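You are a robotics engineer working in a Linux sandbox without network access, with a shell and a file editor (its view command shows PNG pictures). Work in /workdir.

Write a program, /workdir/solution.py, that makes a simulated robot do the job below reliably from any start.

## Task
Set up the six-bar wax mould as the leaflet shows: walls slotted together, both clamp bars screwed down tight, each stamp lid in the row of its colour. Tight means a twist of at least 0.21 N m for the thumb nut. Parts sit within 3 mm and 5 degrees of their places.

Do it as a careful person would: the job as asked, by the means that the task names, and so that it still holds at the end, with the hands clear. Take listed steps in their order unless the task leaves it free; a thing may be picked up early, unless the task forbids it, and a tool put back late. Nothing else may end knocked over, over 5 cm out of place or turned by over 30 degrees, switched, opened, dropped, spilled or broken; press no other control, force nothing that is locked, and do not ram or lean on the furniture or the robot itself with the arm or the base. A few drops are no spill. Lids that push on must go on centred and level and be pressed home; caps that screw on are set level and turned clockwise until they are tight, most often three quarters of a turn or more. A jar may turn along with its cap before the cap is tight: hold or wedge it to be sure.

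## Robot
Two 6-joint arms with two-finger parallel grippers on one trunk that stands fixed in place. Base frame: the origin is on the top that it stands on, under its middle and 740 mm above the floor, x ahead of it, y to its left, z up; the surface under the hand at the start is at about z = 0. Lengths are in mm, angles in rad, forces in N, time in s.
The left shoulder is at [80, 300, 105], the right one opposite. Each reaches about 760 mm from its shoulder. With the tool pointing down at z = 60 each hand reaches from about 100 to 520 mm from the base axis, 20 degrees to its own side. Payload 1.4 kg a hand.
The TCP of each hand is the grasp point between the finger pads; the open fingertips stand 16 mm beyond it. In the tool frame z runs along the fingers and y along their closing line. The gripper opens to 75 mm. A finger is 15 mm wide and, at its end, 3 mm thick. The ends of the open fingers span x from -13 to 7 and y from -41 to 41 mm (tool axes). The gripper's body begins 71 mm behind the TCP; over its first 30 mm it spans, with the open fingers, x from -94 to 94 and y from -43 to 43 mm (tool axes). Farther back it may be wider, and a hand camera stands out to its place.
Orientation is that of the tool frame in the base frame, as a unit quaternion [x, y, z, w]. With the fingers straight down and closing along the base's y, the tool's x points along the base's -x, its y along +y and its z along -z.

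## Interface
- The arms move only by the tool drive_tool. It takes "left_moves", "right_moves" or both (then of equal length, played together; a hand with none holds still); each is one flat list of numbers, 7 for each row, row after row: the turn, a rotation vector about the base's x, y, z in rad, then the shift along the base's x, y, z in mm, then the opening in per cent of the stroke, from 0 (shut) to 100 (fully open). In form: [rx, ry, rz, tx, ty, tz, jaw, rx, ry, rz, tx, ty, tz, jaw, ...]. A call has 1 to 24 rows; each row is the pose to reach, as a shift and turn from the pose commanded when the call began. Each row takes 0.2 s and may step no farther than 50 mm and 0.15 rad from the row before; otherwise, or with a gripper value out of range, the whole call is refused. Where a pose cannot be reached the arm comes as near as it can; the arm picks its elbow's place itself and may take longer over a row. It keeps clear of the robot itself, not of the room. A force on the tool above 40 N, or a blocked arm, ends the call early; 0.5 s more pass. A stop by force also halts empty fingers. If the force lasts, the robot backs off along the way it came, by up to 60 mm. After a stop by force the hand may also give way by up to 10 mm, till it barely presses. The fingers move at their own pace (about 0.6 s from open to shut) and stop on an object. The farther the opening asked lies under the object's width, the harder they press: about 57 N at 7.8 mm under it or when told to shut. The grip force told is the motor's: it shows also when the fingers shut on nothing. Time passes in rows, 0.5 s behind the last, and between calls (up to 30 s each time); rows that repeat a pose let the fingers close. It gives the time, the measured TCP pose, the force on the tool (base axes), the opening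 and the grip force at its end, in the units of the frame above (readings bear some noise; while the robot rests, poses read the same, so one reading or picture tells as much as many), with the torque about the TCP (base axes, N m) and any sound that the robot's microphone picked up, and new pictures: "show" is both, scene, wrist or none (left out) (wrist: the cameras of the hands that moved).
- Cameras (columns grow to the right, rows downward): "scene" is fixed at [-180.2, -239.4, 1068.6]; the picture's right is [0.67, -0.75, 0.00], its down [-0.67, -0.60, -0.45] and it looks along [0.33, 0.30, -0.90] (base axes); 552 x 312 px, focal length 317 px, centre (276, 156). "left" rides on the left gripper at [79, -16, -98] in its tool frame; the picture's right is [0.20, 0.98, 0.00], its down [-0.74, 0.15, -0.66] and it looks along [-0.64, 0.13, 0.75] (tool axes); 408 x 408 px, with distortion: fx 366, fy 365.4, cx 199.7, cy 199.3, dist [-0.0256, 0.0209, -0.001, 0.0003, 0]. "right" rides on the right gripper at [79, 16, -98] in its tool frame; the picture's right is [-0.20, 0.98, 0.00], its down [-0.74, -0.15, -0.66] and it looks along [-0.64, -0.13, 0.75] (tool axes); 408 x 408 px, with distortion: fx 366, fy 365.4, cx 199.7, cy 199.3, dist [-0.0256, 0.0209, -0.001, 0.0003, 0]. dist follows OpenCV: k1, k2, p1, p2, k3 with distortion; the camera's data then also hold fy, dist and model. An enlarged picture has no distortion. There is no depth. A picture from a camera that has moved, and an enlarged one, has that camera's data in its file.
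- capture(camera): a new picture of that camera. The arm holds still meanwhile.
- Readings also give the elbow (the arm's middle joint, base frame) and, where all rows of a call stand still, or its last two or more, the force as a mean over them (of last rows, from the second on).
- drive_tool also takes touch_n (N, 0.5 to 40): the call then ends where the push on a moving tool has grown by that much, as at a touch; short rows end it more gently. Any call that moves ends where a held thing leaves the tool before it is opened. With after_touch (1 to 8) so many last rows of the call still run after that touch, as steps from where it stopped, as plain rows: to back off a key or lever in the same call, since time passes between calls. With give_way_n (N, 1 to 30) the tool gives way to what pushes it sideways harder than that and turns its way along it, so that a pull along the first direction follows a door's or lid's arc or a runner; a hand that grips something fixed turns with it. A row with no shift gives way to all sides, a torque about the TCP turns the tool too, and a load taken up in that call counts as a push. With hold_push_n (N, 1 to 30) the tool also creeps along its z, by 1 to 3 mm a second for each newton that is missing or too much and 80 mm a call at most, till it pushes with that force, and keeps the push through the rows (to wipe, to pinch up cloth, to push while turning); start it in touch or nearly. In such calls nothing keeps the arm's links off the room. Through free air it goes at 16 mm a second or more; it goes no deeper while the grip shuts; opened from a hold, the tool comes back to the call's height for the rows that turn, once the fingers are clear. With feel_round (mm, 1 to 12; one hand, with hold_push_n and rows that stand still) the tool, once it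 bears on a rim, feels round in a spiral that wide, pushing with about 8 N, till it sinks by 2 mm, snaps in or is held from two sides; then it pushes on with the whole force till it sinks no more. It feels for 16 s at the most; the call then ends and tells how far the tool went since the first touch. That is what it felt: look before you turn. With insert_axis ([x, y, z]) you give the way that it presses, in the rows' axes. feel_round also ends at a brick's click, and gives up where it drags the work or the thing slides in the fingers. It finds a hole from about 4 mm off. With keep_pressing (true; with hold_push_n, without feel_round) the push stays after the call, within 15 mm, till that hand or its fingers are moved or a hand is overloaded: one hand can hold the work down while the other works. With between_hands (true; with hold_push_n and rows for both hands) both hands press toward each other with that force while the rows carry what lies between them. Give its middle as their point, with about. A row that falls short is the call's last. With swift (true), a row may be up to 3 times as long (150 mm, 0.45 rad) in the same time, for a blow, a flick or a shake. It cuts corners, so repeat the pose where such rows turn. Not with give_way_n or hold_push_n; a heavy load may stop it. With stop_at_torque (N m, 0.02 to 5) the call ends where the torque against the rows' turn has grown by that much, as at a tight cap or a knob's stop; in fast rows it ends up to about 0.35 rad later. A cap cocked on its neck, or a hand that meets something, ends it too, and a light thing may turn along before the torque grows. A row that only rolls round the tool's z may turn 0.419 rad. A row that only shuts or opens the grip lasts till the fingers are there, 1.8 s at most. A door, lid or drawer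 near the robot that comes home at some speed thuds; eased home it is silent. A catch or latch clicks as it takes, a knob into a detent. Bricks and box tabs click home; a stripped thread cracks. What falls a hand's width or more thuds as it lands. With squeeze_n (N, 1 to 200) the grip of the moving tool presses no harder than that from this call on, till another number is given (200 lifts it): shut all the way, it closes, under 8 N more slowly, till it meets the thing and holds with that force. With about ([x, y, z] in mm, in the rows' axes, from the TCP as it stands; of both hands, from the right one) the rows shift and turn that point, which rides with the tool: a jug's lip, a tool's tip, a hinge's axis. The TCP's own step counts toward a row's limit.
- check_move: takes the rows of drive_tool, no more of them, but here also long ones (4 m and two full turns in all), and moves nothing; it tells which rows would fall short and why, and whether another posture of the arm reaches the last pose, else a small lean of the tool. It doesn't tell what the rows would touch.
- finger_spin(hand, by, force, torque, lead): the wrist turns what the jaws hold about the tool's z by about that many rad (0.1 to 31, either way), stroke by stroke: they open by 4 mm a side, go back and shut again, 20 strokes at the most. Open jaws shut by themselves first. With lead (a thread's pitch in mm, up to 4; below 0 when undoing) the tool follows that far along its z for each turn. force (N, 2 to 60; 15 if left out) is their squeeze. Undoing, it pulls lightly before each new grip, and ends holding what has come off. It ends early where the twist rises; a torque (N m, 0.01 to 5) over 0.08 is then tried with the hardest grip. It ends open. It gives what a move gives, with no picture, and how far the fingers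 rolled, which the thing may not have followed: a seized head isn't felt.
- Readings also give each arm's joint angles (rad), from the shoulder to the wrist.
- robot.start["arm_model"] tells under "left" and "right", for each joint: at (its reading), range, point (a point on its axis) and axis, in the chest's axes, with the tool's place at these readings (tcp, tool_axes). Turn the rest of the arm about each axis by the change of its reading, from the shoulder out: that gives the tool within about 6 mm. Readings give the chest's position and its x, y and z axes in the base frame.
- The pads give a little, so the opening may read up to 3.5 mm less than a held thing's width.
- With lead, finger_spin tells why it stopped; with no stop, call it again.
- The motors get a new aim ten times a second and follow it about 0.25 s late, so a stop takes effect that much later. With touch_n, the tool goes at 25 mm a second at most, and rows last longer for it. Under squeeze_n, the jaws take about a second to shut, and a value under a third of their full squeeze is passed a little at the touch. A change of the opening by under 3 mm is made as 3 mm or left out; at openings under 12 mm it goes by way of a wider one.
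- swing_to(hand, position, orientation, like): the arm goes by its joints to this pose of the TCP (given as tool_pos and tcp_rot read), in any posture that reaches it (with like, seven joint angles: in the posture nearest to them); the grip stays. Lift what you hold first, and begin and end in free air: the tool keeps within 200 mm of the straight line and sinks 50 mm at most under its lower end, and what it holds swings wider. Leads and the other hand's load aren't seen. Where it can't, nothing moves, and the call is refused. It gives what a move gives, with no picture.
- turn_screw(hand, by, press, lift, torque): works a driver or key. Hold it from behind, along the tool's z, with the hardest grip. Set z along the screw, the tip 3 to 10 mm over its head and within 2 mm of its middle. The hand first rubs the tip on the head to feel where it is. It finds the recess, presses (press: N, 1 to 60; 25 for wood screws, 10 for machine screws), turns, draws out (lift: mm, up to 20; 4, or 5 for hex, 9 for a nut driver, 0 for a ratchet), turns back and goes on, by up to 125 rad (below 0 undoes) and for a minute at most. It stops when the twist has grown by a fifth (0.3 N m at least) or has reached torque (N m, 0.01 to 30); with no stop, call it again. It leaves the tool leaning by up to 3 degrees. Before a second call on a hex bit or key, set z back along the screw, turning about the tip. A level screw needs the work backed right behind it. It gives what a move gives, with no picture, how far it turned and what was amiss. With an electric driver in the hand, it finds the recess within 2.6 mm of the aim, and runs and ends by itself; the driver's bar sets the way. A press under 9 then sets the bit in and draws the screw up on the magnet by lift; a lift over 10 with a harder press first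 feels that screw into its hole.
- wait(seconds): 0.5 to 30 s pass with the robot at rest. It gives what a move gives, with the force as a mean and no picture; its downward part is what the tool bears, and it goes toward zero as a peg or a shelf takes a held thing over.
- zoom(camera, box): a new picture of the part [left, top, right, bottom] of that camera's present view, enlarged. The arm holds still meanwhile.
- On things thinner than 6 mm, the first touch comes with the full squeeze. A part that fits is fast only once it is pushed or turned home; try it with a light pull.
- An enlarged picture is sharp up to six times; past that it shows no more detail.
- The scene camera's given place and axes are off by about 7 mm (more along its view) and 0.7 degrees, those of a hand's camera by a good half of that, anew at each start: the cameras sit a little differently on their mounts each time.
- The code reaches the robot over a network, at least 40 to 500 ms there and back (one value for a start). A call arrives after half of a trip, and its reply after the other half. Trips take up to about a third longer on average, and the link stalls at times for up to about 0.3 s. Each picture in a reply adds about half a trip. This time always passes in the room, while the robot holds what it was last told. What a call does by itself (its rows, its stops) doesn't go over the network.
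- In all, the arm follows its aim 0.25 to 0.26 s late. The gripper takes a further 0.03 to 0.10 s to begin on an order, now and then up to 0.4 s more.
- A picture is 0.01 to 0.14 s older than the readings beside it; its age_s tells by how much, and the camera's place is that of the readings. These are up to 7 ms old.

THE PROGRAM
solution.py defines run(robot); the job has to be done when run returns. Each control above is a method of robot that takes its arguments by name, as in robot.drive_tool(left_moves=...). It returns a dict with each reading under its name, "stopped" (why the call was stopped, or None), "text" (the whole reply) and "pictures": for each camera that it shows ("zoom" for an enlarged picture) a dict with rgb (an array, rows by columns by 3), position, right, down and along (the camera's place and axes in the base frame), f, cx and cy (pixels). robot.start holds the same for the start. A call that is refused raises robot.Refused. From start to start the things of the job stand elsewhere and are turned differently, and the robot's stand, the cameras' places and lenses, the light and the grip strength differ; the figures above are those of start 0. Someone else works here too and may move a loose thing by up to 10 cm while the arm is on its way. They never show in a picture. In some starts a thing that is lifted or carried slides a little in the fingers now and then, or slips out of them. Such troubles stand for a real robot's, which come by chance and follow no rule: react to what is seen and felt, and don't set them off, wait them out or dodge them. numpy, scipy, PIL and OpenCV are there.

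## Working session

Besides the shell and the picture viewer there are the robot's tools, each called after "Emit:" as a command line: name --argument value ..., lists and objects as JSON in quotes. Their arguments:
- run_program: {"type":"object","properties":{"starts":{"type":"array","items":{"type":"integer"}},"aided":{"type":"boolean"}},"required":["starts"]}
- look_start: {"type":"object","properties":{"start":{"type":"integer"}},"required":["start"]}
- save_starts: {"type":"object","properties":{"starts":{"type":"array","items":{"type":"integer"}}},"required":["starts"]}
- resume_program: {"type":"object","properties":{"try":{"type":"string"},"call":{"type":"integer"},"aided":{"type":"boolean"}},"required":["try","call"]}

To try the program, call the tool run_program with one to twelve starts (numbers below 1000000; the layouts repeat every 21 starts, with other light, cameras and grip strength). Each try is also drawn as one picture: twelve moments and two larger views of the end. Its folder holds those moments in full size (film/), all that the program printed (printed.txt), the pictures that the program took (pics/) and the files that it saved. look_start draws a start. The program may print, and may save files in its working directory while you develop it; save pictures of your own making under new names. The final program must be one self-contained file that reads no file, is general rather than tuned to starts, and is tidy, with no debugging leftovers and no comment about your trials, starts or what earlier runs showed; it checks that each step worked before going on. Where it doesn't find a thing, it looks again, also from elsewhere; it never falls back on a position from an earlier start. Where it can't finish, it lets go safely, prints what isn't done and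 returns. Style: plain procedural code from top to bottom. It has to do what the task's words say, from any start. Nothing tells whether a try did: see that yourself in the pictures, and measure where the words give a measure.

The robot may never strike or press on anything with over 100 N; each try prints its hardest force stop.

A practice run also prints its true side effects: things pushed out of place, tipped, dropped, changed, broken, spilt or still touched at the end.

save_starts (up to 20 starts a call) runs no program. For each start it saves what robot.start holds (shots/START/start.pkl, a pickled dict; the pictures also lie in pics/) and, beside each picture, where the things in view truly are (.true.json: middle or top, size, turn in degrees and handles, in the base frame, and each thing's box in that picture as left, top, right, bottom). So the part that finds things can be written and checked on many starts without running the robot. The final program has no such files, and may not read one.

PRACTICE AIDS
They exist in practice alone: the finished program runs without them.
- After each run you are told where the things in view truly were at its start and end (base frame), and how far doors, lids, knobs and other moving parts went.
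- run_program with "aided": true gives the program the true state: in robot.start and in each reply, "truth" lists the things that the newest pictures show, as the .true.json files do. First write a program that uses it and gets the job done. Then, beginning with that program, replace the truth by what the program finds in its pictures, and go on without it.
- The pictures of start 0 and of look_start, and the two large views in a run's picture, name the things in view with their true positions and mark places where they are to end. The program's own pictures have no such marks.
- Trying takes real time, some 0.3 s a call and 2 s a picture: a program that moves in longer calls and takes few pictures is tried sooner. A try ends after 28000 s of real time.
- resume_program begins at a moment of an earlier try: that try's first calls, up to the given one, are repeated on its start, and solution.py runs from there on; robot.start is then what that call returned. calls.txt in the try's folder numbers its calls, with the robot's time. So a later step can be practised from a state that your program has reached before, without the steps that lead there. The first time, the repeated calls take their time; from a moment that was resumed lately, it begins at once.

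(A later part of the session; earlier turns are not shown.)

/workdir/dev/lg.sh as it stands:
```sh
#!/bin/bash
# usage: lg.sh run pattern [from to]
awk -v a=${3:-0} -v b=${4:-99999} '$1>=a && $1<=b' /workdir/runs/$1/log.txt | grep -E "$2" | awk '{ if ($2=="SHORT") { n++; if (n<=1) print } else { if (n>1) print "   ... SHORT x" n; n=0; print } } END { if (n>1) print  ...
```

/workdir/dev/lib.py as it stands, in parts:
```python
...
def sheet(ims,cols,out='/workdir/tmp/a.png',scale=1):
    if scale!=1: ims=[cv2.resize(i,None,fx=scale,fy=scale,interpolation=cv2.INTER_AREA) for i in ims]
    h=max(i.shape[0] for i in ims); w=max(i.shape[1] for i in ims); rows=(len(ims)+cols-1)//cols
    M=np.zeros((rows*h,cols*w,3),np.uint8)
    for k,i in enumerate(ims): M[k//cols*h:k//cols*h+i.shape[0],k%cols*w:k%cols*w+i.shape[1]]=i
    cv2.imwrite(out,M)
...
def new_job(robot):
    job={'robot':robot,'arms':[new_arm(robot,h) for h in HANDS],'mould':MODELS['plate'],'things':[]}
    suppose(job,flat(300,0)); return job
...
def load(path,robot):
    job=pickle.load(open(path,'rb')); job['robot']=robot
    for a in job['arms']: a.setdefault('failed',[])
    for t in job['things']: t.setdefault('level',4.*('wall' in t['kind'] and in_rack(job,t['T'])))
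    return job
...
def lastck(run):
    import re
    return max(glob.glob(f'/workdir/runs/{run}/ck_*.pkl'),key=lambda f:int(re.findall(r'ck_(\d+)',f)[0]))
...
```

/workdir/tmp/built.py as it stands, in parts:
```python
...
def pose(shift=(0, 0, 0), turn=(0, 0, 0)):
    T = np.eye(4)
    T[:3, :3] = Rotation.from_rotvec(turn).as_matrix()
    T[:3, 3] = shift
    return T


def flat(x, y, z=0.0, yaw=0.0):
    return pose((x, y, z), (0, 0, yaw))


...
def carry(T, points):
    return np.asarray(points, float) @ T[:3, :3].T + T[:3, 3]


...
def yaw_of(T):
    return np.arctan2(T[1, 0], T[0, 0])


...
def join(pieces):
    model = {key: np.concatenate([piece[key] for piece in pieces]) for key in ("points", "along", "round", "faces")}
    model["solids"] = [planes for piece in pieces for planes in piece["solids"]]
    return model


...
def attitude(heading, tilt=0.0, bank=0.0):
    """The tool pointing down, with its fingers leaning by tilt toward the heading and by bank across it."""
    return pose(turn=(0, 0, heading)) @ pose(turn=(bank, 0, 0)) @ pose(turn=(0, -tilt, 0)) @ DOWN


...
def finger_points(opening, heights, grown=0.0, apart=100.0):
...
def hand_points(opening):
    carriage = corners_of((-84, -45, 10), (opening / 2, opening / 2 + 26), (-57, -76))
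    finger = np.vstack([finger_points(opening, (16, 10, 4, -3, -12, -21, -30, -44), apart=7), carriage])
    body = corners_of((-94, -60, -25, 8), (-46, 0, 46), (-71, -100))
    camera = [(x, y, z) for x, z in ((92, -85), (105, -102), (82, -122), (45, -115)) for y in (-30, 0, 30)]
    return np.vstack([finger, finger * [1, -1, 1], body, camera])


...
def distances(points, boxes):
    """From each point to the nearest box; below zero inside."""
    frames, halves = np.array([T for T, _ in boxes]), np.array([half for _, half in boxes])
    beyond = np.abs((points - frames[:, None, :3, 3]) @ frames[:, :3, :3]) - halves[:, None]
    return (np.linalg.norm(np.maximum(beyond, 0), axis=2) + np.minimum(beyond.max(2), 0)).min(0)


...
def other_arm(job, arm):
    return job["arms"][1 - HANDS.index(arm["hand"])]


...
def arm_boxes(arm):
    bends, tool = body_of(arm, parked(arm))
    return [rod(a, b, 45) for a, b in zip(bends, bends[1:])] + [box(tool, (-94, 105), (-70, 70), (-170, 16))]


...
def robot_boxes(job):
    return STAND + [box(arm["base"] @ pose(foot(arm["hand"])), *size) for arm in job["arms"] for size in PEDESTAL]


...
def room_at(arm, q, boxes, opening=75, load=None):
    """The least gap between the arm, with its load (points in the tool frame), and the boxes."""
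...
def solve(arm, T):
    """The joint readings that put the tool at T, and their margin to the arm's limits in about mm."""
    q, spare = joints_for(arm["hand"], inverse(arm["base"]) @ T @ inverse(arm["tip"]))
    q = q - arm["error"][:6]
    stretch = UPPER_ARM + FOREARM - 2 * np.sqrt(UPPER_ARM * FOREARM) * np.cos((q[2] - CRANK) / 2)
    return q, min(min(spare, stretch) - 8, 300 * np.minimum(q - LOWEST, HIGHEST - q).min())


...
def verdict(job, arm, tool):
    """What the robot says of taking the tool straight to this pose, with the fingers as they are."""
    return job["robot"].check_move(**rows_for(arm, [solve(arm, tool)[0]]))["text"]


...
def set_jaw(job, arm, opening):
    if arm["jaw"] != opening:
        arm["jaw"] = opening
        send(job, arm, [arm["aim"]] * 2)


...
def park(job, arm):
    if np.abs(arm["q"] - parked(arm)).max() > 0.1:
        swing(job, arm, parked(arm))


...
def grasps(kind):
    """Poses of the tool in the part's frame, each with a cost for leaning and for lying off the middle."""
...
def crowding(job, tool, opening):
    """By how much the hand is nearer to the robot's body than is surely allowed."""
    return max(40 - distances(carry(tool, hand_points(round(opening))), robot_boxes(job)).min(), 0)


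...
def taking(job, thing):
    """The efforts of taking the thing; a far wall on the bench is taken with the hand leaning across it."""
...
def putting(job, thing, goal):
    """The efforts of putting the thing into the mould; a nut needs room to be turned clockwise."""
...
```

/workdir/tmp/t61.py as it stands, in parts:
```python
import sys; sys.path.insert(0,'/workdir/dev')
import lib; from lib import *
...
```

```bash
cd /workdir; cat > tmp/t70.py <<'E'
import sys; sys.path.insert(0,'/workdir/dev')
import lib; from lib import *
lib.strike_refused=lambda *a:None
run=sys.argv[1]
job=load(lastck(run),None)
print(lastck(run))
for t in job['things']:
    if not t['set']: print(t['kind'],t['T'][:3,3].round(),round(yaw_of(t['T'])/DEG))
for t in [t for t in job['things'] if t['kind']=='nut' and not t['set']]:
    tk=lib.taking(job,t)
    print(t['T'][:3,3].round(),'least',tk['least'].min(1), 'n feasible',np.isfinite(tk['table']).sum((1,2)))
    for h in (0,1):
        c=tk['table'][h]+[[c] for _,c in grasps('nut')]
        for i,j in np.argwhere(np.isfinite(c))[np.argsort(c[np.isfinite(c)])][:8]:
            tool=tk['poses'][j]@grasps('nut')[i][0]
            print('  ',HANDS[h],'tilt',-40+5*i,'head',round((yaw_of(tool)/DEG+180)%360),'cost %.1f crowd %.1f'%(c[i,j],crowding(job,tool,39)))
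    pt=putting(job,t,flat(-78,0,NUT_SEAT,90*DEG)); print('put',pt['least'].round(1))
E
for s in 81 72 79; do echo == $s; python3 tmp/t70.py 044_start$s; done; tail -5 runs/044_start72/calls.txt | cut -c1-200;  tail -5 runs/044_start79/calls.txt | cut -c1-200
```

```text
== 81
/workdir/runs/044_start81/ck_689.pkl
lid [ 224. -162.    0.] 24
lid [222. -15.   0.] -38
lid [504. -12.   0.] 6
lid [ 345. -155.    0.] -73
nut [330.  25.   0.] -93
lid [639. -55.   0.] -41
lid [126. 121.   0.] 71
nut [139. 307.   0.] -26
[330.  25.   0.] least [0.16 0.16] n feasible [200 191]
   left tilt 0 head 222 cost 0.2 crowd 0.0
   left tilt 0 head 42 cost 0.3 crowd 0.0
   left tilt 0 head 57 cost 0.3 crowd 0.0
   left tilt 0 head 237 cost 0.3 crowd 0.0
   left tilt 0 head 27 cost 0.3 crowd 0.0
   left tilt -5 head 57 cost 0.3 crowd 0.0
   left tilt 0 head 252 cost 0.3 crowd 0.0
   left tilt 0 head 12 cost 0.3 crowd 0.0
   right tilt 0 head 312 cost 0.3 crowd 0.0
   right tilt 0 head 147 cost 0.3 crowd 0.0
   right tilt -5 head 312 cost 0.4 crowd 0.0
   right tilt -5 head 147 cost 0.4 crowd 0.0
   right tilt 0 head 327 cost 0.4 crowd 0.0
   right tilt 0 head 132 cost 0.4 crowd 0.0
   right tilt 5 head 147 cost 0.4 crowd 0.0
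   right tilt 5 head 312 cost 0.4 crowd 0.0
put [[1.8 1.9 1.5 1.1 0.7 0.2 0.2 0.2 0.2 0.2 0.2 0.2 0.1 0.1 0.1 0.1 0.1 0.1]
 [inf inf inf inf inf inf inf inf inf inf inf inf inf inf inf inf inf inf]]
[139. 307.   0.] least [inf inf] n feasible [0 0]
put [[1.8 1.9 1.5 1.1 0.7 0.2 0.2 0.2 0.2 0.2 0.2 0.2 0.1 0.1 0.1 0.1 0.1 0.1]
 [inf inf inf inf inf inf inf inf inf inf inf inf inf inf inf inf inf inf]]
== 72
/workdir/runs/044_start72/ck_640.pkl
nut [120.  22.   0.] 22
lid [ 530. -268.    0.] 92
lid [ 285. -411.    0.] 4
lid [ 378. -234.    0.] 92
lid [ 520. -384.    0.] -74
lid [ 256. -213.    0.] -41
nut [  55. -177.    0.] -134
lid [ 159. -382.    0.] 8
[120.  22.   0.] least [0.17 0.16] n feasible [160 149]
   left tilt -5 head 307 cost 0.4 crowd 1.9
   left tilt -10 head 307 cost 0.5 crowd 0.0
   left tilt -15 head 307 cost 0.8 crowd 0.0
   left tilt 0 head 307 cost 0.8 crowd 5.4
   left tilt -20 head 22 cost 0.8 crowd 0.0
   left tilt -20 head 7 cost 0.9 crowd 0.0
   left tilt -10 head 292 cost 0.9 crowd 4.2
   left tilt -20 head 37 cost 0.9 crowd 0.0
   right tilt -20 head 337 cost 0.8 crowd 0.0
   right tilt -20 head 352 cost 0.9 crowd 0.0
   right tilt -20 head 7 cost 1.0 crowd 0.0
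   right tilt -10 head 67 cost 1.0 crowd 3.8
   right tilt -20 head 322 cost 1.0 crowd 0.0
   right tilt -5 head 67 cost 1.1 crowd 6.1
   right tilt -15 head 7 cost 1.1 crowd 3.6
   right tilt -20 head 22 cost 1.1 crowd 0.0
put [[inf inf inf inf inf inf inf 2.8 0.4 0.4 0.3 0.3 0.3 0.2 0.2 0.2 0.2 0.2]
 [inf inf inf inf inf inf inf 3.3 1.4 0.4 0.3 0.2 0.2 0.2 0.2 0.1 0.1 0.1]]
[  55. -177.    0.] least [3.65 5.3 ] n feasible [61 26]
   left tilt 20 head 256 cost 4.7 crowd 29.6
   left tilt 15 head 271 cost 4.8 crowd 31.0
   left tilt 25 head 256 cost 5.0 crowd 29.5
   left tilt 30 head 256 cost 5.3 crowd 29.2
   left tilt 25 head 241 cost 5.4 crowd 33.3
   left tilt 20 head 241 cost 5.5 crowd 35.0
   left tilt 20 head 226 cost 5.7 crowd 35.9
   left tilt 25 head 226 cost 5.7 crowd 34.9
   right tilt 5 head 46 cost 5.9 crowd 38.4
   right tilt -15 head 31 cost 6.0 crowd 38.1
   right tilt -15 head 151 cost 6.2 crowd 38.3
   right tilt -20 head 31 cost 6.3 crowd 37.9
   right tilt -20 head 151 cost 6.4 crowd 38.1
   right tilt -10 head 151 cost 6.5 crowd 38.4
   right tilt -10 head 31 cost 6.6 crowd 38.3
   right tilt -25 head 31 cost 6.6 crowd 37.6
put [[inf inf inf inf inf inf inf 2.8 0.4 0.4 0.3 0.3 0.3 0.2 0.2 0.2 0.2 0.2]
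 [inf inf inf inf inf inf inf 3.3 1.4 0.4 0.3 0.2 0.2 0.2 0.2 0.1 0.1 0.1]]
== 79
/workdir/runs/044_start79/ck_637.pkl
nut [ 306. -341.    0.] -117
lid [ 424. -226.    0.] 61
lid [ 261. -252.    0.] 18
lid [ 176. -366.    0.] 12
lid [ 407. -491.    0.] 9
lid [ 396. -344.    0.] 93
lid [ 637. -327.    0.] 50
nut [ 124. -241.    0.] 86
[ 306. -341.    0.] least [ inf 0.17] n feasible [  0 260]
   right tilt 0 head 303 cost 0.2 crowd 0.0
   right tilt 0 head 288 cost 0.2 crowd 0.0
   right tilt 0 head 318 cost 0.2 crowd 0.0
   right tilt 0 head 273 cost 0.2 crowd 0.0
   right tilt 0 head 333 cost 0.2 crowd 0.0
   right tilt 0 head 348 cost 0.2 crowd 0.0
   right tilt 0 head 3 cost 0.2 crowd 0.0
   right tilt 0 head 18 cost 0.2 crowd 0.0
put [[inf inf inf inf inf inf inf 2.8 0.4 0.4 0.3 0.3 0.3 0.2 0.2 0.2 0.2 0.2]
 [inf inf inf inf 3.7 inf 3.3 2.7 0.4 0.3 0.3 0.2 0.2 0.2 0.2 0.1 0.1 0.1]]
[ 124. -241.    0.] least [inf inf] n feasible [0 0]
put [[inf inf inf inf inf inf inf 2.8 0.4 0.4 0.3 0.3 0.3 0.2 0.2 0.2 0.2 0.2]
 [inf inf inf inf 3.7 inf 3.3 2.7 0.4 0.3 0.3 0.2 0.2 0.2 0.2 0.1 0.1 0.1]]
890 1279.5 s check_move
891 1279.7 s check_move
892 1279.8 s check_move
893 1280.0 s check_move
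894 1280.2 s check_move
808 1208.0 s drive_tool
809 1209.2 s drive_tool
810 1211.3 s drive_tool
811 1224.6 s drive_tool
812 1225.5 s drive_tool
```

```bash
cd /workdir; grep -h -i nut runs/044_start81/printed.txt | head -3; python3 - <<'E'
import sys; sys.path.insert(0,'/workdir/dev')
import lib; from lib import *
for run in ('044_start81','044_start79','044_start72','044_start76'):
    job=load(lastck(run),None)
    print(run,job['plate'][:2,3],[ (a['error'][6:9].round(1), (a['error'][:6]/DEG).round(1)) for a in job['arms']])
    V=pickle.load(open(f'/workdir/runs/{run}/views.pkl','rb'))
    print([k for k in V[0]])
E
cat > solution.py <<'E'
import sys; sys.path.insert(0,'/workdir/dev')
import lib; from lib import *
def run(robot):
    job=new_job(robot); job['fixtures']=[]
    for a in job['arms']: park(job,a); set_jaw(job,a,35)
    out=[]
    for xy in ((147,310),(130,-244),(58,-173),(-2,-168),(32,155)):
        for a in job['arms']:
            n=0
            for tilt,bank,head in product(range(-40,46,10),range(-30,31,10),range(0,360,15)):
                tool=attitude(head*DEG,tilt*DEG,0)@pose(turn=(bank*DEG,0,0))@pose(-PAD)
                low=carry(tool,finger_points(0,FINGER_Z)*[1,0,1])[:,2].min()
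                tool=pose((*xy,5.5+8*abs(np.sin(bank*DEG))-low))@tool
                q,sp=solve(a,tool)
                if sp<3 or room_at(a,q,[BENCH],35)<-25 or distances(carry(tool,hand_points(35)),[BENCH]).min()<-1: continue
                d=distances(carry(tool,hand_points(35)),robot_boxes(job)).min()
                if d<-6: continue
                t=verdict(job,a,tool); n+=1
                out.append((xy,a['hand'],tilt,bank,head,sp,d,room_at(a,q,robot_boxes(job),35),room_at(a,q,arm_boxes(other_arm(job,a)),35),t))
            print(xy,a['hand'],n)
    pickle.dump(out,open('out.pkl','wb'))
E
```

```text
Not done: nut, lid, lid, lid, lid, lid, lid
044_start81 [395.03 298.32] [(array([10.2,  0.4, -4.6]), array([-0. ,  0.4, -0.4,  4.5,  0. ,  2.6])), (array([-2.4, -4.8, -0. ]), array([-0.1,  0.1,  0. ,  0.9,  1.5, -2. ]))]
['rgb', 'f', 'centre', 'T', 'size', 'blind', 'arm', 'q', 'opening', 'tool']
044_start79 [396.74   4.19] [(array([-1.3,  3.6, -0.6]), array([ 0. ,  0.2, -0.1,  0.9,  0.1, -1.2])), (array([ 9.8, -1.3, -2.4]), array([-0. ,  0.6, -0.1,  3.4,  0.9, -3.1]))]
['rgb', 'f', 'centre', 'T', 'size', 'blind', 'arm', 'q', 'opening', 'tool']
044_start72 [399.47   1.53] [(array([ 3.8, -0.5, -0.8]), array([ 0. , -0.1,  0. ,  1.7,  0.9, -0.5])), (array([ 1.6, -0.1, -3. ]), array([-0.1, -0.1, -0. ,  0.6,  1.6,  0.5]))]
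['rgb', 'f', 'centre', 'T', 'size', 'blind', 'arm', 'q', 'opening', 'tool']
044_start76 [350.69 148.15] [(array([-5.5, -0.8, -2. ]), array([-0.1,  0.3, -0.3, -1. ,  0.6, -0.1])), (array([ 2.8,  1.1, -1.9]), array([-0. ,  0.3, -0. ,  1.4, -1.2,  0.3]))]
['rgb', 'f', 'centre', 'T', 'size', 'blind', 'arm', 'q', 'opening', 'tool']
```

Emit:
run_program --starts '[0]' --aided true

```text
start 0: the program ran to its end; ended at 358 s after 3770 calls; force stops 0; side effects: none; picture: runs/045_start0/film.png
truly, at the start (base frame, mm): long mould wall middle [376.0, 412.0, 21.0], turned 0.0 degrees; long mould wall middle [376.0, 448.0, 21.0], turned 0.0 degrees; long mould wall middle [376.0, 484.0, 21.0], turned 0.0 degrees; short mould wall middle [195.0, 479.0, 14.0], turned 90.0 degrees; short mould wall middle [524.0, 248.0, 14.0], turned -86.0 degrees; short mould wall middle [376.0, 592.0, 18.0], turned 0.0 degrees; short mould wall middle [425.0, 728.0, 14.0], turned -38.0 degrees; clamp bar middle [207.0, 194.0, 6.0], turned -92.0 degrees; clamp bar middle [254.0, 187.0, 6.0], turned -90.0 degrees; stamp lid middle [465.0, -47.0, 16.0], turned -87.0 degrees; stamp lid middle [120.0, 108.0, 16.0], turned -74.0 degrees; stamp lid middle [308.0, -273.0, 16.0], turned 102.0 degrees; stamp lid middle [71.0, -137.0, 16.0], turned -152.0 degrees; stamp lid middle [339.0, -57.0, 16.0], turned -62.0 degrees; stamp lid middle [576.0, -173.0, 16.0], turned -131.0 degrees; thumb nut middle [417.0, -143.0, 9.0], turned 167.0 degrees
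truly, at the end (base frame, mm): long mould wall middle [376.0, 412.0, 21.0], turned 0.0 degrees; long mould wall middle [376.0, 448.0, 21.0], turned 0.0 degrees; long mould wall middle [376.0, 484.0, 21.0], turned 0.0 degrees; short mould wall middle [195.0, 479.0, 14.0], turned 90.0 degrees; short mould wall middle [524.0, 248.0, 14.0], turned -86.0 degrees; short mould wall middle [376.0, 592.0, 18.0], turned 0.0 degrees; short mould wall middle [425.0, 728.0, 14.0], turned -38.0 degrees; clamp bar middle [207.0, 194.0, 6.0], turned -92.0 degrees; clamp bar middle [254.0, 187.0, 6.0], turned -90.0 degrees; stamp lid middle [465.0, -47.0, 16.0], turned -87.0 degrees; stamp lid middle [120.0, 108.0, 16.0], turned -74.0 degrees; stamp lid middle [308.0, -273.0, 16.0], turned 102.0 degrees; stamp lid middle [71.0, -137.0, 16.0], turned -152.0 degrees; stamp lid middle [339.0, -57.0, 16.0], turned -62.0 degrees; stamp lid middle [576.0, -173.0, 16.0], turned -131.0 degrees; thumb nut middle [417.0, -143.0, 9.0], turned 167.0 degrees
(147, 310) left 312
(147, 310) right 17
(130, -244) left 136
(130, -244) right 314
(58, -173) left 401
(58, -173) right 562
(-2, -168) left 412
(-2, -168) right 557
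(32, 155) left 629
(32, 155) right 426
```

```bash
cd /workdir; python3 - <<'E'
import pickle,numpy as np,collections
out=pickle.load(open('runs/045_start0/out.pkl','rb'))
import re
print(collections.Counter(re.sub(r'[\d.]+','#',o[-1])[:150] for o in out).most_common(8))
for xy in ((147,310),(130,-244),(58,-173),(-2,-168),(32,155)):
    for h in ('left','right'):
        O=[o for o in out if o[0]==xy and o[1]==h]
        ok=[o for o in O if 'no clear posture' not in o[-1]]
        print(xy,h,len(O),'ok',len(ok),'by bank',[(b,sum(abs(o[3])==b for o in ok)) for b in (0,10,20,30)],'myroom>1.5:',sum(min(o[7],o[8])>1.5 for o in ok))
        ok.sort(key=lambda o:abs(o[3])*3+abs(o[2]))
        print('    ',' '.join('t%d/b%d/h%d(%d,%d,%d)'%(o[2],o[3],o[4],o[6],o[7],o[8]) for o in ok[:9]))
for lo in range(-6,50,4):
    O=[o for o in out if lo<=o[6]<lo+4]
    if O: print(lo,len(O),'%.2f'%np.mean(['no clear posture' not in o[-1] for o in O]))
E
```

```text
[('left hand would fall short: row # (row #: joint # at its end (# is at the shoulder); short by # mm and # rad; no clear posture reaches the last pose f', 797), ('right hand would fall short: row # (row #: joint # at its end (# is at the shoulder); short by # mm and # rad; no clear posture reaches the last pose ', 569), ("right hand would fall short: row # (row #: the arm would meet the robot's body; short by # mm and # rad; no clear posture reaches the last pose from h", 559), ("left hand would fall short: row # (row #: the arm would meet the robot's body; short by # mm and # rad; no clear posture reaches the last pose from he", 359), ('right hand would fall short: row # (row #: joint # at its end (# is at the shoulder); short by # mm and # rad; another posture of the arm reaches the ', 336), ('left hand would fall short: row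 # (row #: joint # at its end (# is at the shoulder); short by # mm and # rad; another posture of the arm reaches the l', 329), ("right hand would fall short: row # (row #: the arm would meet the robot's body; short by # mm and # rad; another posture of the arm reaches the last p", 311), ('every row is in reach', 310)]
(147, 310) left 312 ok 188 by bank [(0, 7), (10, 30), (20, 70), (30, 81)] myroom>1.5: 78
     t-30/b0/h60(2,-22,-22) t-30/b0/h75(7,-11,-11) t-40/b0/h0(33,-19,-19) t-40/b0/h15(26,-19,-19) t-40/b0/h75(13,-16,-16) t-40/b0/h90(1,-11,-11) t-40/b0/h345(26,-24,-24) t-10/b-10/h60(4,-5,-5) t-10/b10/h315(3,-4,-4)
(147, 310) right 17 ok 5 by bank [(0, 0), (10, 0), (20, 1), (30, 4)] myroom>1.5: 4
     t10/b-30/h15(-5,-5,6) t40/b-20/h75(12,12,7) t30/b-30/h60(16,16,6) t40/b-30/h60(11,11,10) t40/b-30/h75(22,22,17)
(130, -244) left 136 ok 75 by bank [(0, 3), (10, 10), (20, 27), (30, 35)] myroom>1.5: 59
     t-30/b0/h30(-1,-1,1) t-40/b0/h30(8,8,20) t40/b0/h225(5,5,12) t-30/b-10/h45(-1,-1,4) t-30/b10/h15(0,0,3) t-30/b10/h30(6,6,-3) t0/b20/h0(15,15,12) t0/b20/h345(12,12,15) t-40/b-10/h45(7,7,21)
(130, -244) right 314 ok 183 by bank [(0, 12), (10, 30), (20, 64), (30, 77)] myroom>1.5: 70
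     t-10/b0/h345(-3,-12,-12) t-20/b0/h330(6,-9,-9) t-20/b0/h345(-2,-15,-15) t-30/b0/h315(6,-11,-11) t-30/b0/h330(3,-9,-9) t0/b10/h0(-1,-9,-9) t-40/b0/h15(12,-23,-23) t-40/b0/h30(8,-17,-17) t-40/b0/h45(6,-17,-17)
(58, -173) left 401 ok 13 by bank [(0, 1), (10, 4), (20, 3), (30, 5)] myroom>1.5: 13
     t40/b0/h255(12,12,65) t30/b10/h270(2,2,53) t40/b-10/h240(12,12,67) t40/b10/h255(9,9,57) t40/b10/h270(2,2,71) t30/b20/h270(13,13,50) t40/b-20/h240(7,7,76) t40/b20/h270(12,12,66) t30/b30/h270(11,11,48)
(58, -173) right 562 ok 56 by bank [(0, 8), (10, 16), (20, 17), (30, 15)] myroom>1.5: 12
     t-20/b0/h60(6,-16,-16) t-20/b0/h75(3,-17,-17) t-20/b0/h90(3,-13,-13) t-30/b0/h60(6,-7,-7) t-30/b0/h75(2,-5,-5) t-40/b0/h45(5,1,1) t-40/b0/h60(7,0,0) t-40/b0/h75(3,3,3) t-20/b-10/h75(8,-16,-16)
(-2, -168) left 412 ok 160 by bank [(0, 35), (10, 56), (20, 43), (30, 26)] myroom>1.5: 86
     t0/b0/h150(8,-22,23) t0/b0/h165(19,-26,46) t10/b0/h15(13,10,43) t10/b0/h150(0,-3,16) t10/b0/h165(19,-4,43) t10/b0/h180(15,-3,51) t10/b0/h195(13,-3,51) t10/b0/h210(14,-2,50) t10/b0/h225(14,-1,46)
(-2, -168) right 557 ok 277 by bank [(0, 54), (10, 96), (20, 72), (30, 55)] myroom>1.5: 217
     t0/b0/h30(14,14,26) t0/b0/h45(14,14,25) t0/b0/h60(13,13,24) t0/b0/h75(12,-1,-1) t0/b0/h165(19,15,15) t0/b0/h180(14,14,26) t0/b0/h195(13,13,25) t0/b0/h210(14,14,26) t0/b0/h225(14,14,17)
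(32, 155) left 629 ok 296 by bank [(0, 48), (10, 96), (20, 83), (30, 69)] myroom>1.5: 225
     t0/b0/h150(17,17,20) t0/b0/h165(19,19,28) t0/b0/h180(21,21,27) t0/b0/h195(20,20,28) t0/b0/h210(20,15,15) t0/b0/h300(8,1,1) t0/b0/h315(22,22,27) t0/b0/h345(20,20,28) t-10/b0/h150(16,16,20)
(32, 155) right 426 ok 209 by bank [(0, 40), (10, 70), (20, 60), (30, 39)] myroom>1.5: 142
     t0/b0/h150(17,2,39) t0/b0/h165(19,-2,50) t0/b0/h180(21,-3,61) t0/b0/h195(20,0,60) t0/b0/h210(20,2,36) t0/b0/h345(20,20,68) t-10/b0/h180(21,-26,69) t-10/b0/h195(20,-21,63) t-10/b0/h210(17,-22,45)
-6 284 0.15
-2 365 0.20
2 784 0.18
6 553 0.34
10 439 0.36
14 475 0.61
18 568 0.59
22 267 0.77
26 24 0.75
30 7 1.00
```

```bash
cd /workdir; W=170 dev/lg.sh 044_start76 "." 1374 2200 | head -60; awk '$1>=1400 && $1<=1416' runs/044_start76/calls.txt | cut -c1-150; ls runs/044_start76/fits | awk -F_ '$1>=1380 && $1<=1440' | tr '\n' ' '
```

```text
1374   MOVE nut [120.  66.] -> [78.  0.]  cost 1.1 left spot -2 tilt 5 bank 0 head 324 t 566
1386   gripped 26.6
1399   rim -1.4
1400   dab [-0.2 -0.2] [ 2.07 -0.42  0.71]
1401   dab [-0.2  0.2] [ 1.43 -1.12 -0.31]
1402   dab [-0.2  0.2] [-2.35 -0.14 -8.05]
1403   on [-0.55 -0.24  2.92]
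1409   sweep 120 turned 240 twists 0.1 [-0.01  0.06]
1415   SHORT None [('left ', 'row 3 (row 3: joint 4 at its end (1 is at the shoulder); short by 5.0 mm and 0.0 rad)')] [-0.37  0.69  0.8   1.6   0.    0.11] [-0.37  0.67 
1415   OUTCOME None []
1871   MOVE nut [ 32. 155.] -> [78.  0.]  cost 4.9 left spot -2 tilt -0 bank 0 head 211 t 905
1885   gripped 25.1
1900   rim -0.6
1901   dab [-0.2 -0.2] [-0.36  0.86 -7.54]
1902   on [0.62 1.03 7.06]
2170   sweep 55 turned 2711 twists 0.1 [0.03 0.07 0.02 0.01 0.07 0.07 0.13 0.23 0.34 0.45 0.54 0.5  0.38 0.64]
2173   OUTCOME True [([429.0, 150.0, 58.0], -77.0, 0)]
1400 1399.8 s drive_tool
1401 1402.9 s drive_tool
1402 1405.9 s drive_tool
1403 1408.3 s drive_tool
1404 1413.4 s drive_tool
1405 1414.6 s drive_tool
1406 1416.2 s drive_tool
1407 1421.8 s drive_tool
1408 1423.2 s drive_tool
1409 1428.4 s drive_tool
1410 1429.6 s drive_tool
1411 1431.5 s drive_tool
1412 1437.2 s drive_tool
1413 1440.4 s drive_tool
1414 1442.7 s drive_tool
1415 1444.1 s drive_tool
1416 1448.0 s drive_tool
1381_363_nut.jpg 1384_364_nut.jpg 1390_365_nut.jpg 1390_366_mould.jpg 1393_367_nut.jpg 1393_368_mould.jpg 1430_369_mould.jpg 1434_370_mould.jpg 1438_371_mould.jpg 
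```

```bash
cd /workdir; W=170 dev/lg.sh 044_start67 "." 470 1100 | grep -v dab | head -70
```

```text
481   gripped 19.4
494   rim -0.3
497   low [-0.58  0.54  5.13] 5.9
498   swayed [-0.89  1.13  1.44] 1.7
506   seen 0.94 71 [0.27 0.07 1.94] top 4.0
509   seen 0.96 81 [0.52 0.36 1.97] top 4.6
509   OUTCOME False [([479.0, -1.0, 47.0], -90.0, 5)]
509   MOVE bar [486.   5.] -> [78.  0.]  cost 5.7 left spot -51 tilt 35 bank -0 head 272 t 312
529   gripped 19.1
542   rim -1.6
544   low [-0.21 -1.17  6.45] 7.4
545   swayed [ 0.98 -1.39  2.08] 2.6
553   seen 0.98 70 [ 0.08 -0.09 -0.33] top 0.1
553   OUTCOME True [([479.0, 1.0, 44.0], -90.0, 0)]
588   MOVE bar [113. -36.] -> [-78.   0.]  cost 2.9 left spot -17 tilt 10 bank 0 head 262 t 352
597   OUTCOME False []
631   MOVE bar [110. -38.] -> [-78.   0.]  cost 3.0 right spot -10 tilt 10 bank -0 head 82 t 366
635   OUTCOME None []
640   MOVE bar [198.  11.] -> [-78.   0.]  cost 1.2 right spot -9 tilt 5 bank 0 head 84 t 374
654   gripped 19.7
663   rim -0.3
666   low [-0.63  0.47  2.02] 2.3
674   seen 0.99 134 [ 0.68 -0.45 -1.23] top -0.4
674   OUTCOME True [([323.0, -1.0, 44.0], -90.0, 0)]
701   MOVE nut [255.  30.] -> [78.  0.]  cost 2.8 right spot -6 tilt 30 bank 0 head 58 t 412
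717   gripped 24.9
727   rim 0.8
731   on [-1.42  0.3   6.14]
872   sweep 95 turned 2326 twists 0.1 [0.05 0.06 0.06 0.07 0.03 0.03 0.11 0.05 0.01 0.03 0.1  0.4  0.58 0.73]
875   OUTCOME True [([479.0, 0.0, 59.0], 150.0, 0)]
901   MOVE nut [ 182. -213.] -> [-78.   0.]  cost 1.8 right spot -2 tilt -0 bank 0 head 94 t 624
915   gripped 26.7
928   rim 1.5
931   on [-0.53  0.53  6.  ]
1037 STOPPED stopped in row 2 (right hand): the held thing left the tool; the commanded pose is now the measured one
1037   SHORT stopped in row 2 (right hand): the held thing left the tool; the commanded pose is now the measured one [] [ 0.85  0.67  1.14  1.31 -0.01  0.04] [ 0.86  0.66
1037   sweep 120 turned 2260 twists 0.4 [ 0.09  0.06  0.05  0.12  0.11  0.11  0.14  0.29  0.42  0.26  0.04  0.65  0.56 -0.05]
1043   SHORT None [('right ', 'row 4 (row 4: joint 4 at its end (1 is at the shoulder); short by 7.0 mm and 0.0 rad)')] [0.94 0.53 1.04 1.58 0.03 1.71] [0.94 0.49 1.11 1.
1043   OUTCOME None []
```

```bash
cd /workdir; cat tmp/mm.py; ls runs/044_start76/film; python3 - <<'E'
import sys; sys.path.insert(0,'/workdir/dev')
from lib import *
import glob
fs=sorted(glob.glob('runs/044_start76/fits/*.jpg'))
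sel=[f for f in fs if 1380<=int(f.split('/')[-1][:4])<=1440][:8]
sheet([cv2.imread(f) for f in sel],4,scale=0.75)
E
```

```text
import sys,cv2,numpy as np
out=sys.argv[1]; cols=int(sys.argv[2]); sc=float(sys.argv[3]); fs=sys.argv[4:]
ims=[cv2.imread(f) for f in fs]
ims=[cv2.resize(i,None,fx=sc,fy=sc,interpolation=cv2.INTER_CUBIC if sc>1 else cv2.INTER_AREA) for i in ims]
h=max(i.shape[0] for i in ims); w=max(i.shape[1] for i in ims)
rows=(len(ims)+cols-1)//cols
M=np.zeros((rows*h,cols*w,3),np.uint8)
for k,i in enumerate(ims):
    cv2.putText(i,fs[k].split('/')[-1][:-4],(3,12),0,0.45,(0,255,255),1)
    M[k//cols*h:k//cols*h+i.shape[0],k%cols*w:k%cols*w+i.shape[1]]=i
cv2.imwrite(out,M)
00_0s.png
01_78s.png
02_130s.png
03_262s.png
04_434s.png
05_734s.png
06_911s.png
07_1248s.png
08_1535s.png
09_2107s.png
10_2465s.png
11_2823s.png
```

View /workdir/tmp/a.png

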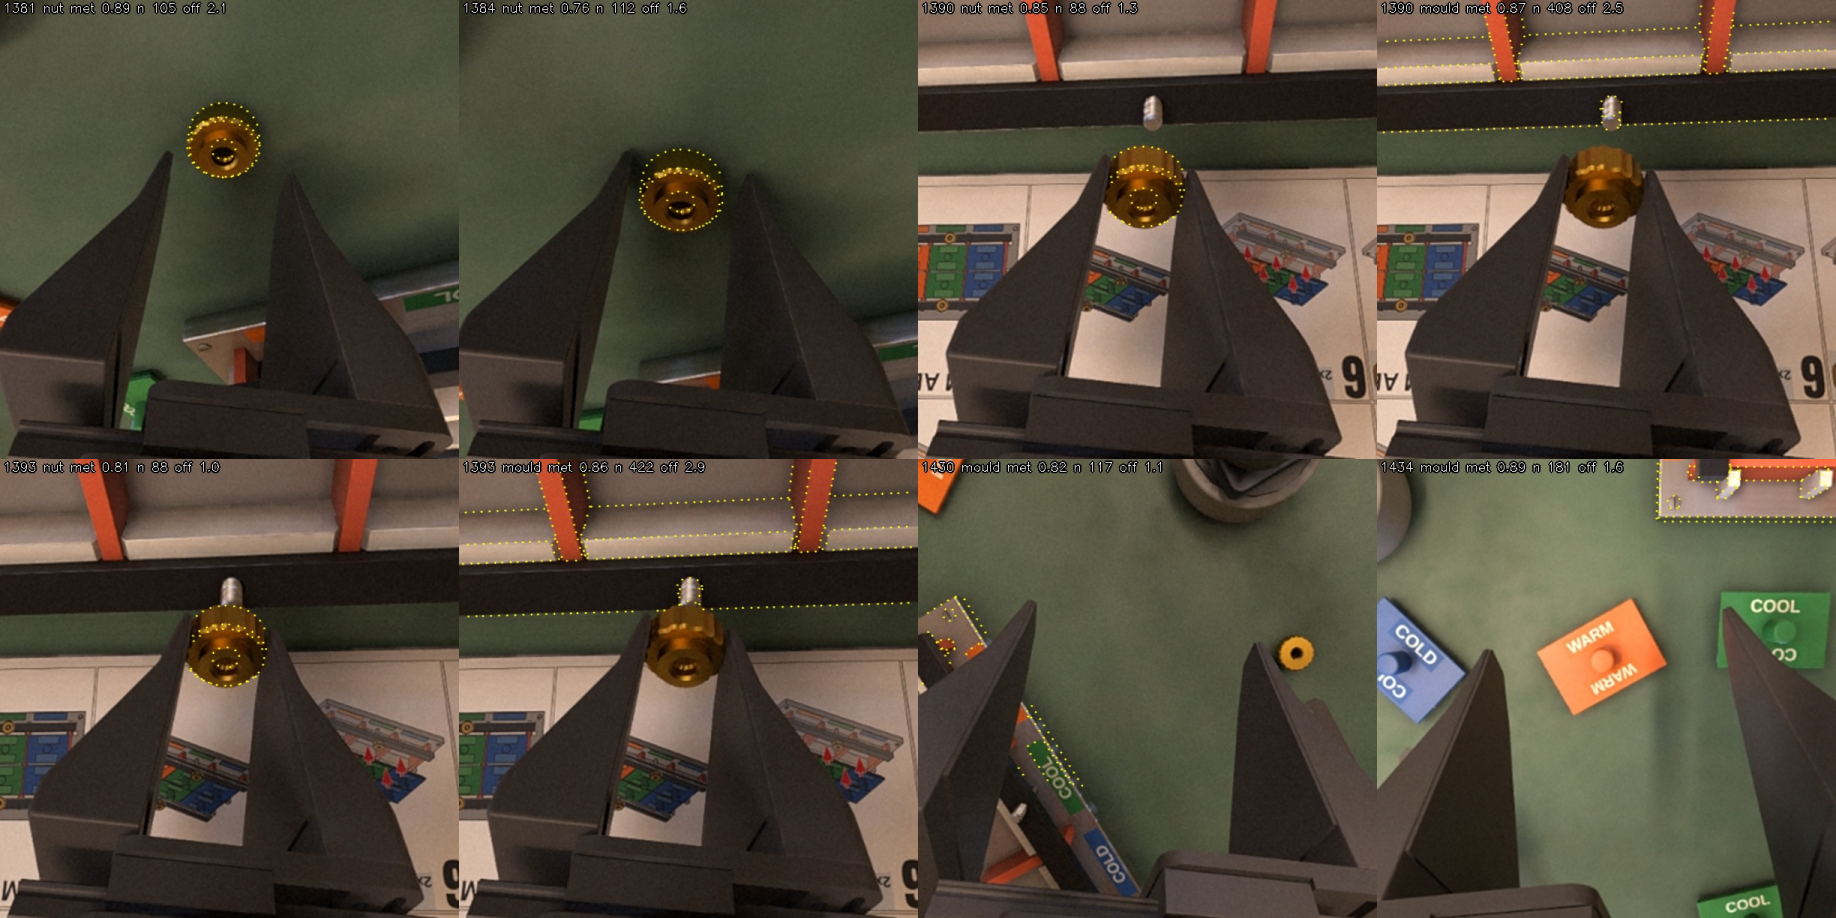

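View /workdir/runs/044_start76/film.png

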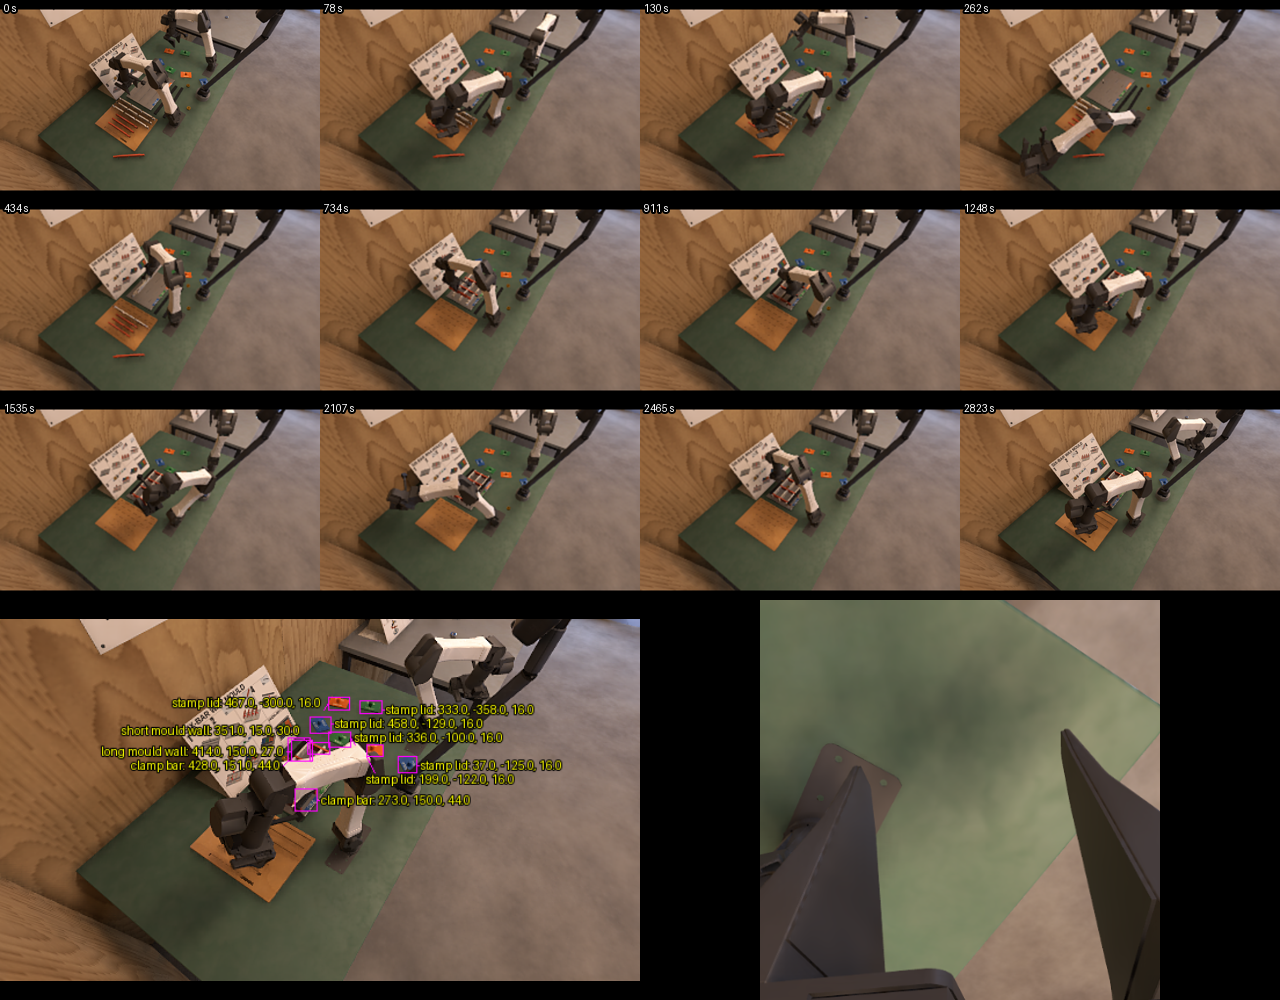

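```bash
cd /workdir; for f in runs/0*/log.txt; do if grep -q "STOPPED.*left the tool" $f; then echo $f; grep -B3 -A4 "STOPPED.*left the tool" $f | grep -E "MOVE|STOPPED|OUTCOME" | cut -c1-150; fi; done; grep -l "left the tool" runs/*/printed.txt | wc -l; ls runs | wc -l
```

```text
runs/038_start10/log.txt
1028   OUTCOME True [([369.0, 110.0, 54.0], 90.0, 0)]
1028   MOVE lid [ 673. -165.] -> [-31.5   0. ] relay [140.   0.] cost 8.4 right spot -2 tilt 45 t 660
1044 STOPPED stopped in row 13 (right hand): the held thing left the tool; the commanded pose is now the measured one
1047   OUTCOME None [([142.0, -2.0, 16.0], 55.0, 0)]
runs/038_start2/log.txt
1076   OUTCOME None []
1080   MOVE nut [365. -65.] -> [-78.   0.]  cost 0.9 left spot -1 tilt 5 t 622
1094 STOPPED stopped in row 5 (left hand): the held thing left the tool; the commanded pose is now the measured one
1097   OUTCOME None []
runs/040_start44/log.txt
417   OUTCOME True [([401.0, 335.0, 30.0], -180.0, 0)]
417   MOVE bar [251. 152.] -> [78.  0.]  cost 1.3 left spot -1 tilt -5 bank 0 head 281 t 192
433 STOPPED stopped in row 5 (left hand): the held thing left the tool; the commanded pose is now the measured one
436   OUTCOME False []
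436   MOVE bar [251. 152.] -> [78.  0.]  cost 1.6 left spot -10 tilt 10 bank -0 head 282 t 201
runs/040_start49/log.txt
810   OUTCOME True []
810   MOVE lid [ 460. -261.] -> [ 31.5 -90. ]  cost 0.8 right spot 2 tilt 10 bank 0 head 90 t 479
824 STOPPED stopped in row 5 (right hand): the held thing left the tool; the commanded pose is now the measured one
827   OUTCOME False []
827   MOVE lid [ 461. -261.] -> [ 31.5 -90. ]  cost 0.8 right spot 3 tilt 10 bank -0 head 300 t 488
runs/040_start54/log.txt
324   OUTCOME False []
324   MOVE short wall [326. 520.] -> [   0. -135.]  cost 3.5 left spot -38 tilt 35 bank 0 head 332 t 120
337 STOPPED stopped in row 5 (left hand): the held thing left the tool; the commanded pose is now the measured one
340   OUTCOME False []
340   MOVE short wall [372. 357.] -> [   0. -135.]  cost 3.6 left spot -38 tilt 35 bank 0 head 0 t 128
runs/044_start67/log.txt
1037 STOPPED stopped in row 2 (right hand): the held thing left the tool; the commanded pose is now the measured one
1043   OUTCOME None []
runs/044_start76/log.txt
864   OUTCOME None []
1018   MOVE nut [168.  63.] -> [78.  0.]  cost 0.7 left spot -3 tilt 10 bank 0 head 288 t 472
1033 STOPPED stopped in row 7 (left hand): the held thing left the tool; the commanded pose is now the measured one
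1035   OUTCOME False []
1178   MOVE nut [169.  63.] -> [78.  0.]  cost 0.6 left spot -3 tilt 10 bank 0 head 318 t 513
1181   OUTCOME None []
7
90
```

```bash
cd /workdir; python3 - <<'E'
import pickle,numpy as np,collections
out=pickle.load(open('runs/045_start0/out.pkl','rb'))
ok=lambda o:'no clear posture' not in o[-1]
def tab(name,sel,key,edges):
    print(name,' '.join('%d:%d/%d'%(a,sum(ok(o) for o in out if sel(o) and a<=key(o)<b),sum(1 for o in out if sel(o) and a<=key(o)<b)) for a,b in zip(edges,edges[1:])))
tab('own, d>14',lambda o:o[7]==o[8] and o[6]>14,lambda o:o[7],list(range(-28,30,5)))
tab('spine, d>14',lambda o:o[7]<o[8] and o[7]<o[6]-.01 and o[6]>14,lambda o:o[7],list(range(-48,30,6)))
tab('d, rest>10',lambda o:o[8]>10 and (o[7]>10 or o[7]==o[6]),lambda o:o[6],list(range(-6,34,4)))
for xy in ((147,310),(130,-244),(58,-173),(-2,-168),(32,155)):
    tab(str(xy),lambda o:o[0]==xy and o[8]>10 and (o[7]>10 or o[7]==o[6]),lambda o:o[6],list(range(-6,34,4)))
print([o[-1] for o in out if not ok(o)][5]); print([o[-1] for o in out if 'another' in o[-1]][5])
print(collections.Counter(o[-1].split(';')[2][:60] if o[-1].count(';')>1 else o[-1] for o in out))
E
```

```text
own, d>14 -28:3/3 -23:19/20 -18:3/7 -13:12/21 -8:31/50 -3:46/54 2:50/69 7:43/82 12:26/41 17:18/27 22:3/3
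spine, d>14 -48:0/23 -42:0/22 -36:5/21 -30:15/29 -24:11/24 -18:12/23 -12:21/22 -6:34/38 0:16/21 6:23/35 12:23/32 18:10/13
d, rest>10 -6:0/8 -2:0/6 2:4/13 6:2/10 10:79/218 14:186/253 18:238/352 22:104/128 26:4/6
(147, 310) -6:0/0 -2:0/0 2:0/0 6:0/0 10:1/1 14:0/0 18:1/1 22:24/24 26:1/1
(130, -244) -6:0/3 -2:0/2 2:3/4 6:2/2 10:14/14 14:17/17 18:0/0 22:0/0 26:0/0
(58, -173) -6:0/4 -2:0/0 2:0/7 6:0/5 10:8/73 14:1/1 18:0/0 22:0/0 26:0/0
(-2, -168) -6:0/0 -2:0/4 2:0/0 6:0/2 10:32/85 14:144/191 18:41/56 22:20/25 26:0/0
(32, 155) -6:0/1 -2:0/0 2:1/2 6:0/1 10:24/45 14:24/44 18:196/295 22:60/79 26:3/5
left hand would fall short: row 1 (row 1: the arm would meet the robot's body; short by 59.0 mm and 0.419 rad; no clear posture reaches the last pose from here; it does with the tool turned by [-0.105, 0.175, 0.175] rad about the base axes)
left hand would fall short: row 1 (row 1: joint 6 at its end (1 is at the shoulder); short by 169.0 mm and 1.536 rad; another posture of the arm reaches the last pose)
Counter({' no clear posture reaches the last pose from here': 1359, ' another posture of the arm reaches the last pose)': 1152, ' no clear posture reaches the last pose from here)': 945, 'every row is in reach': 310})
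```

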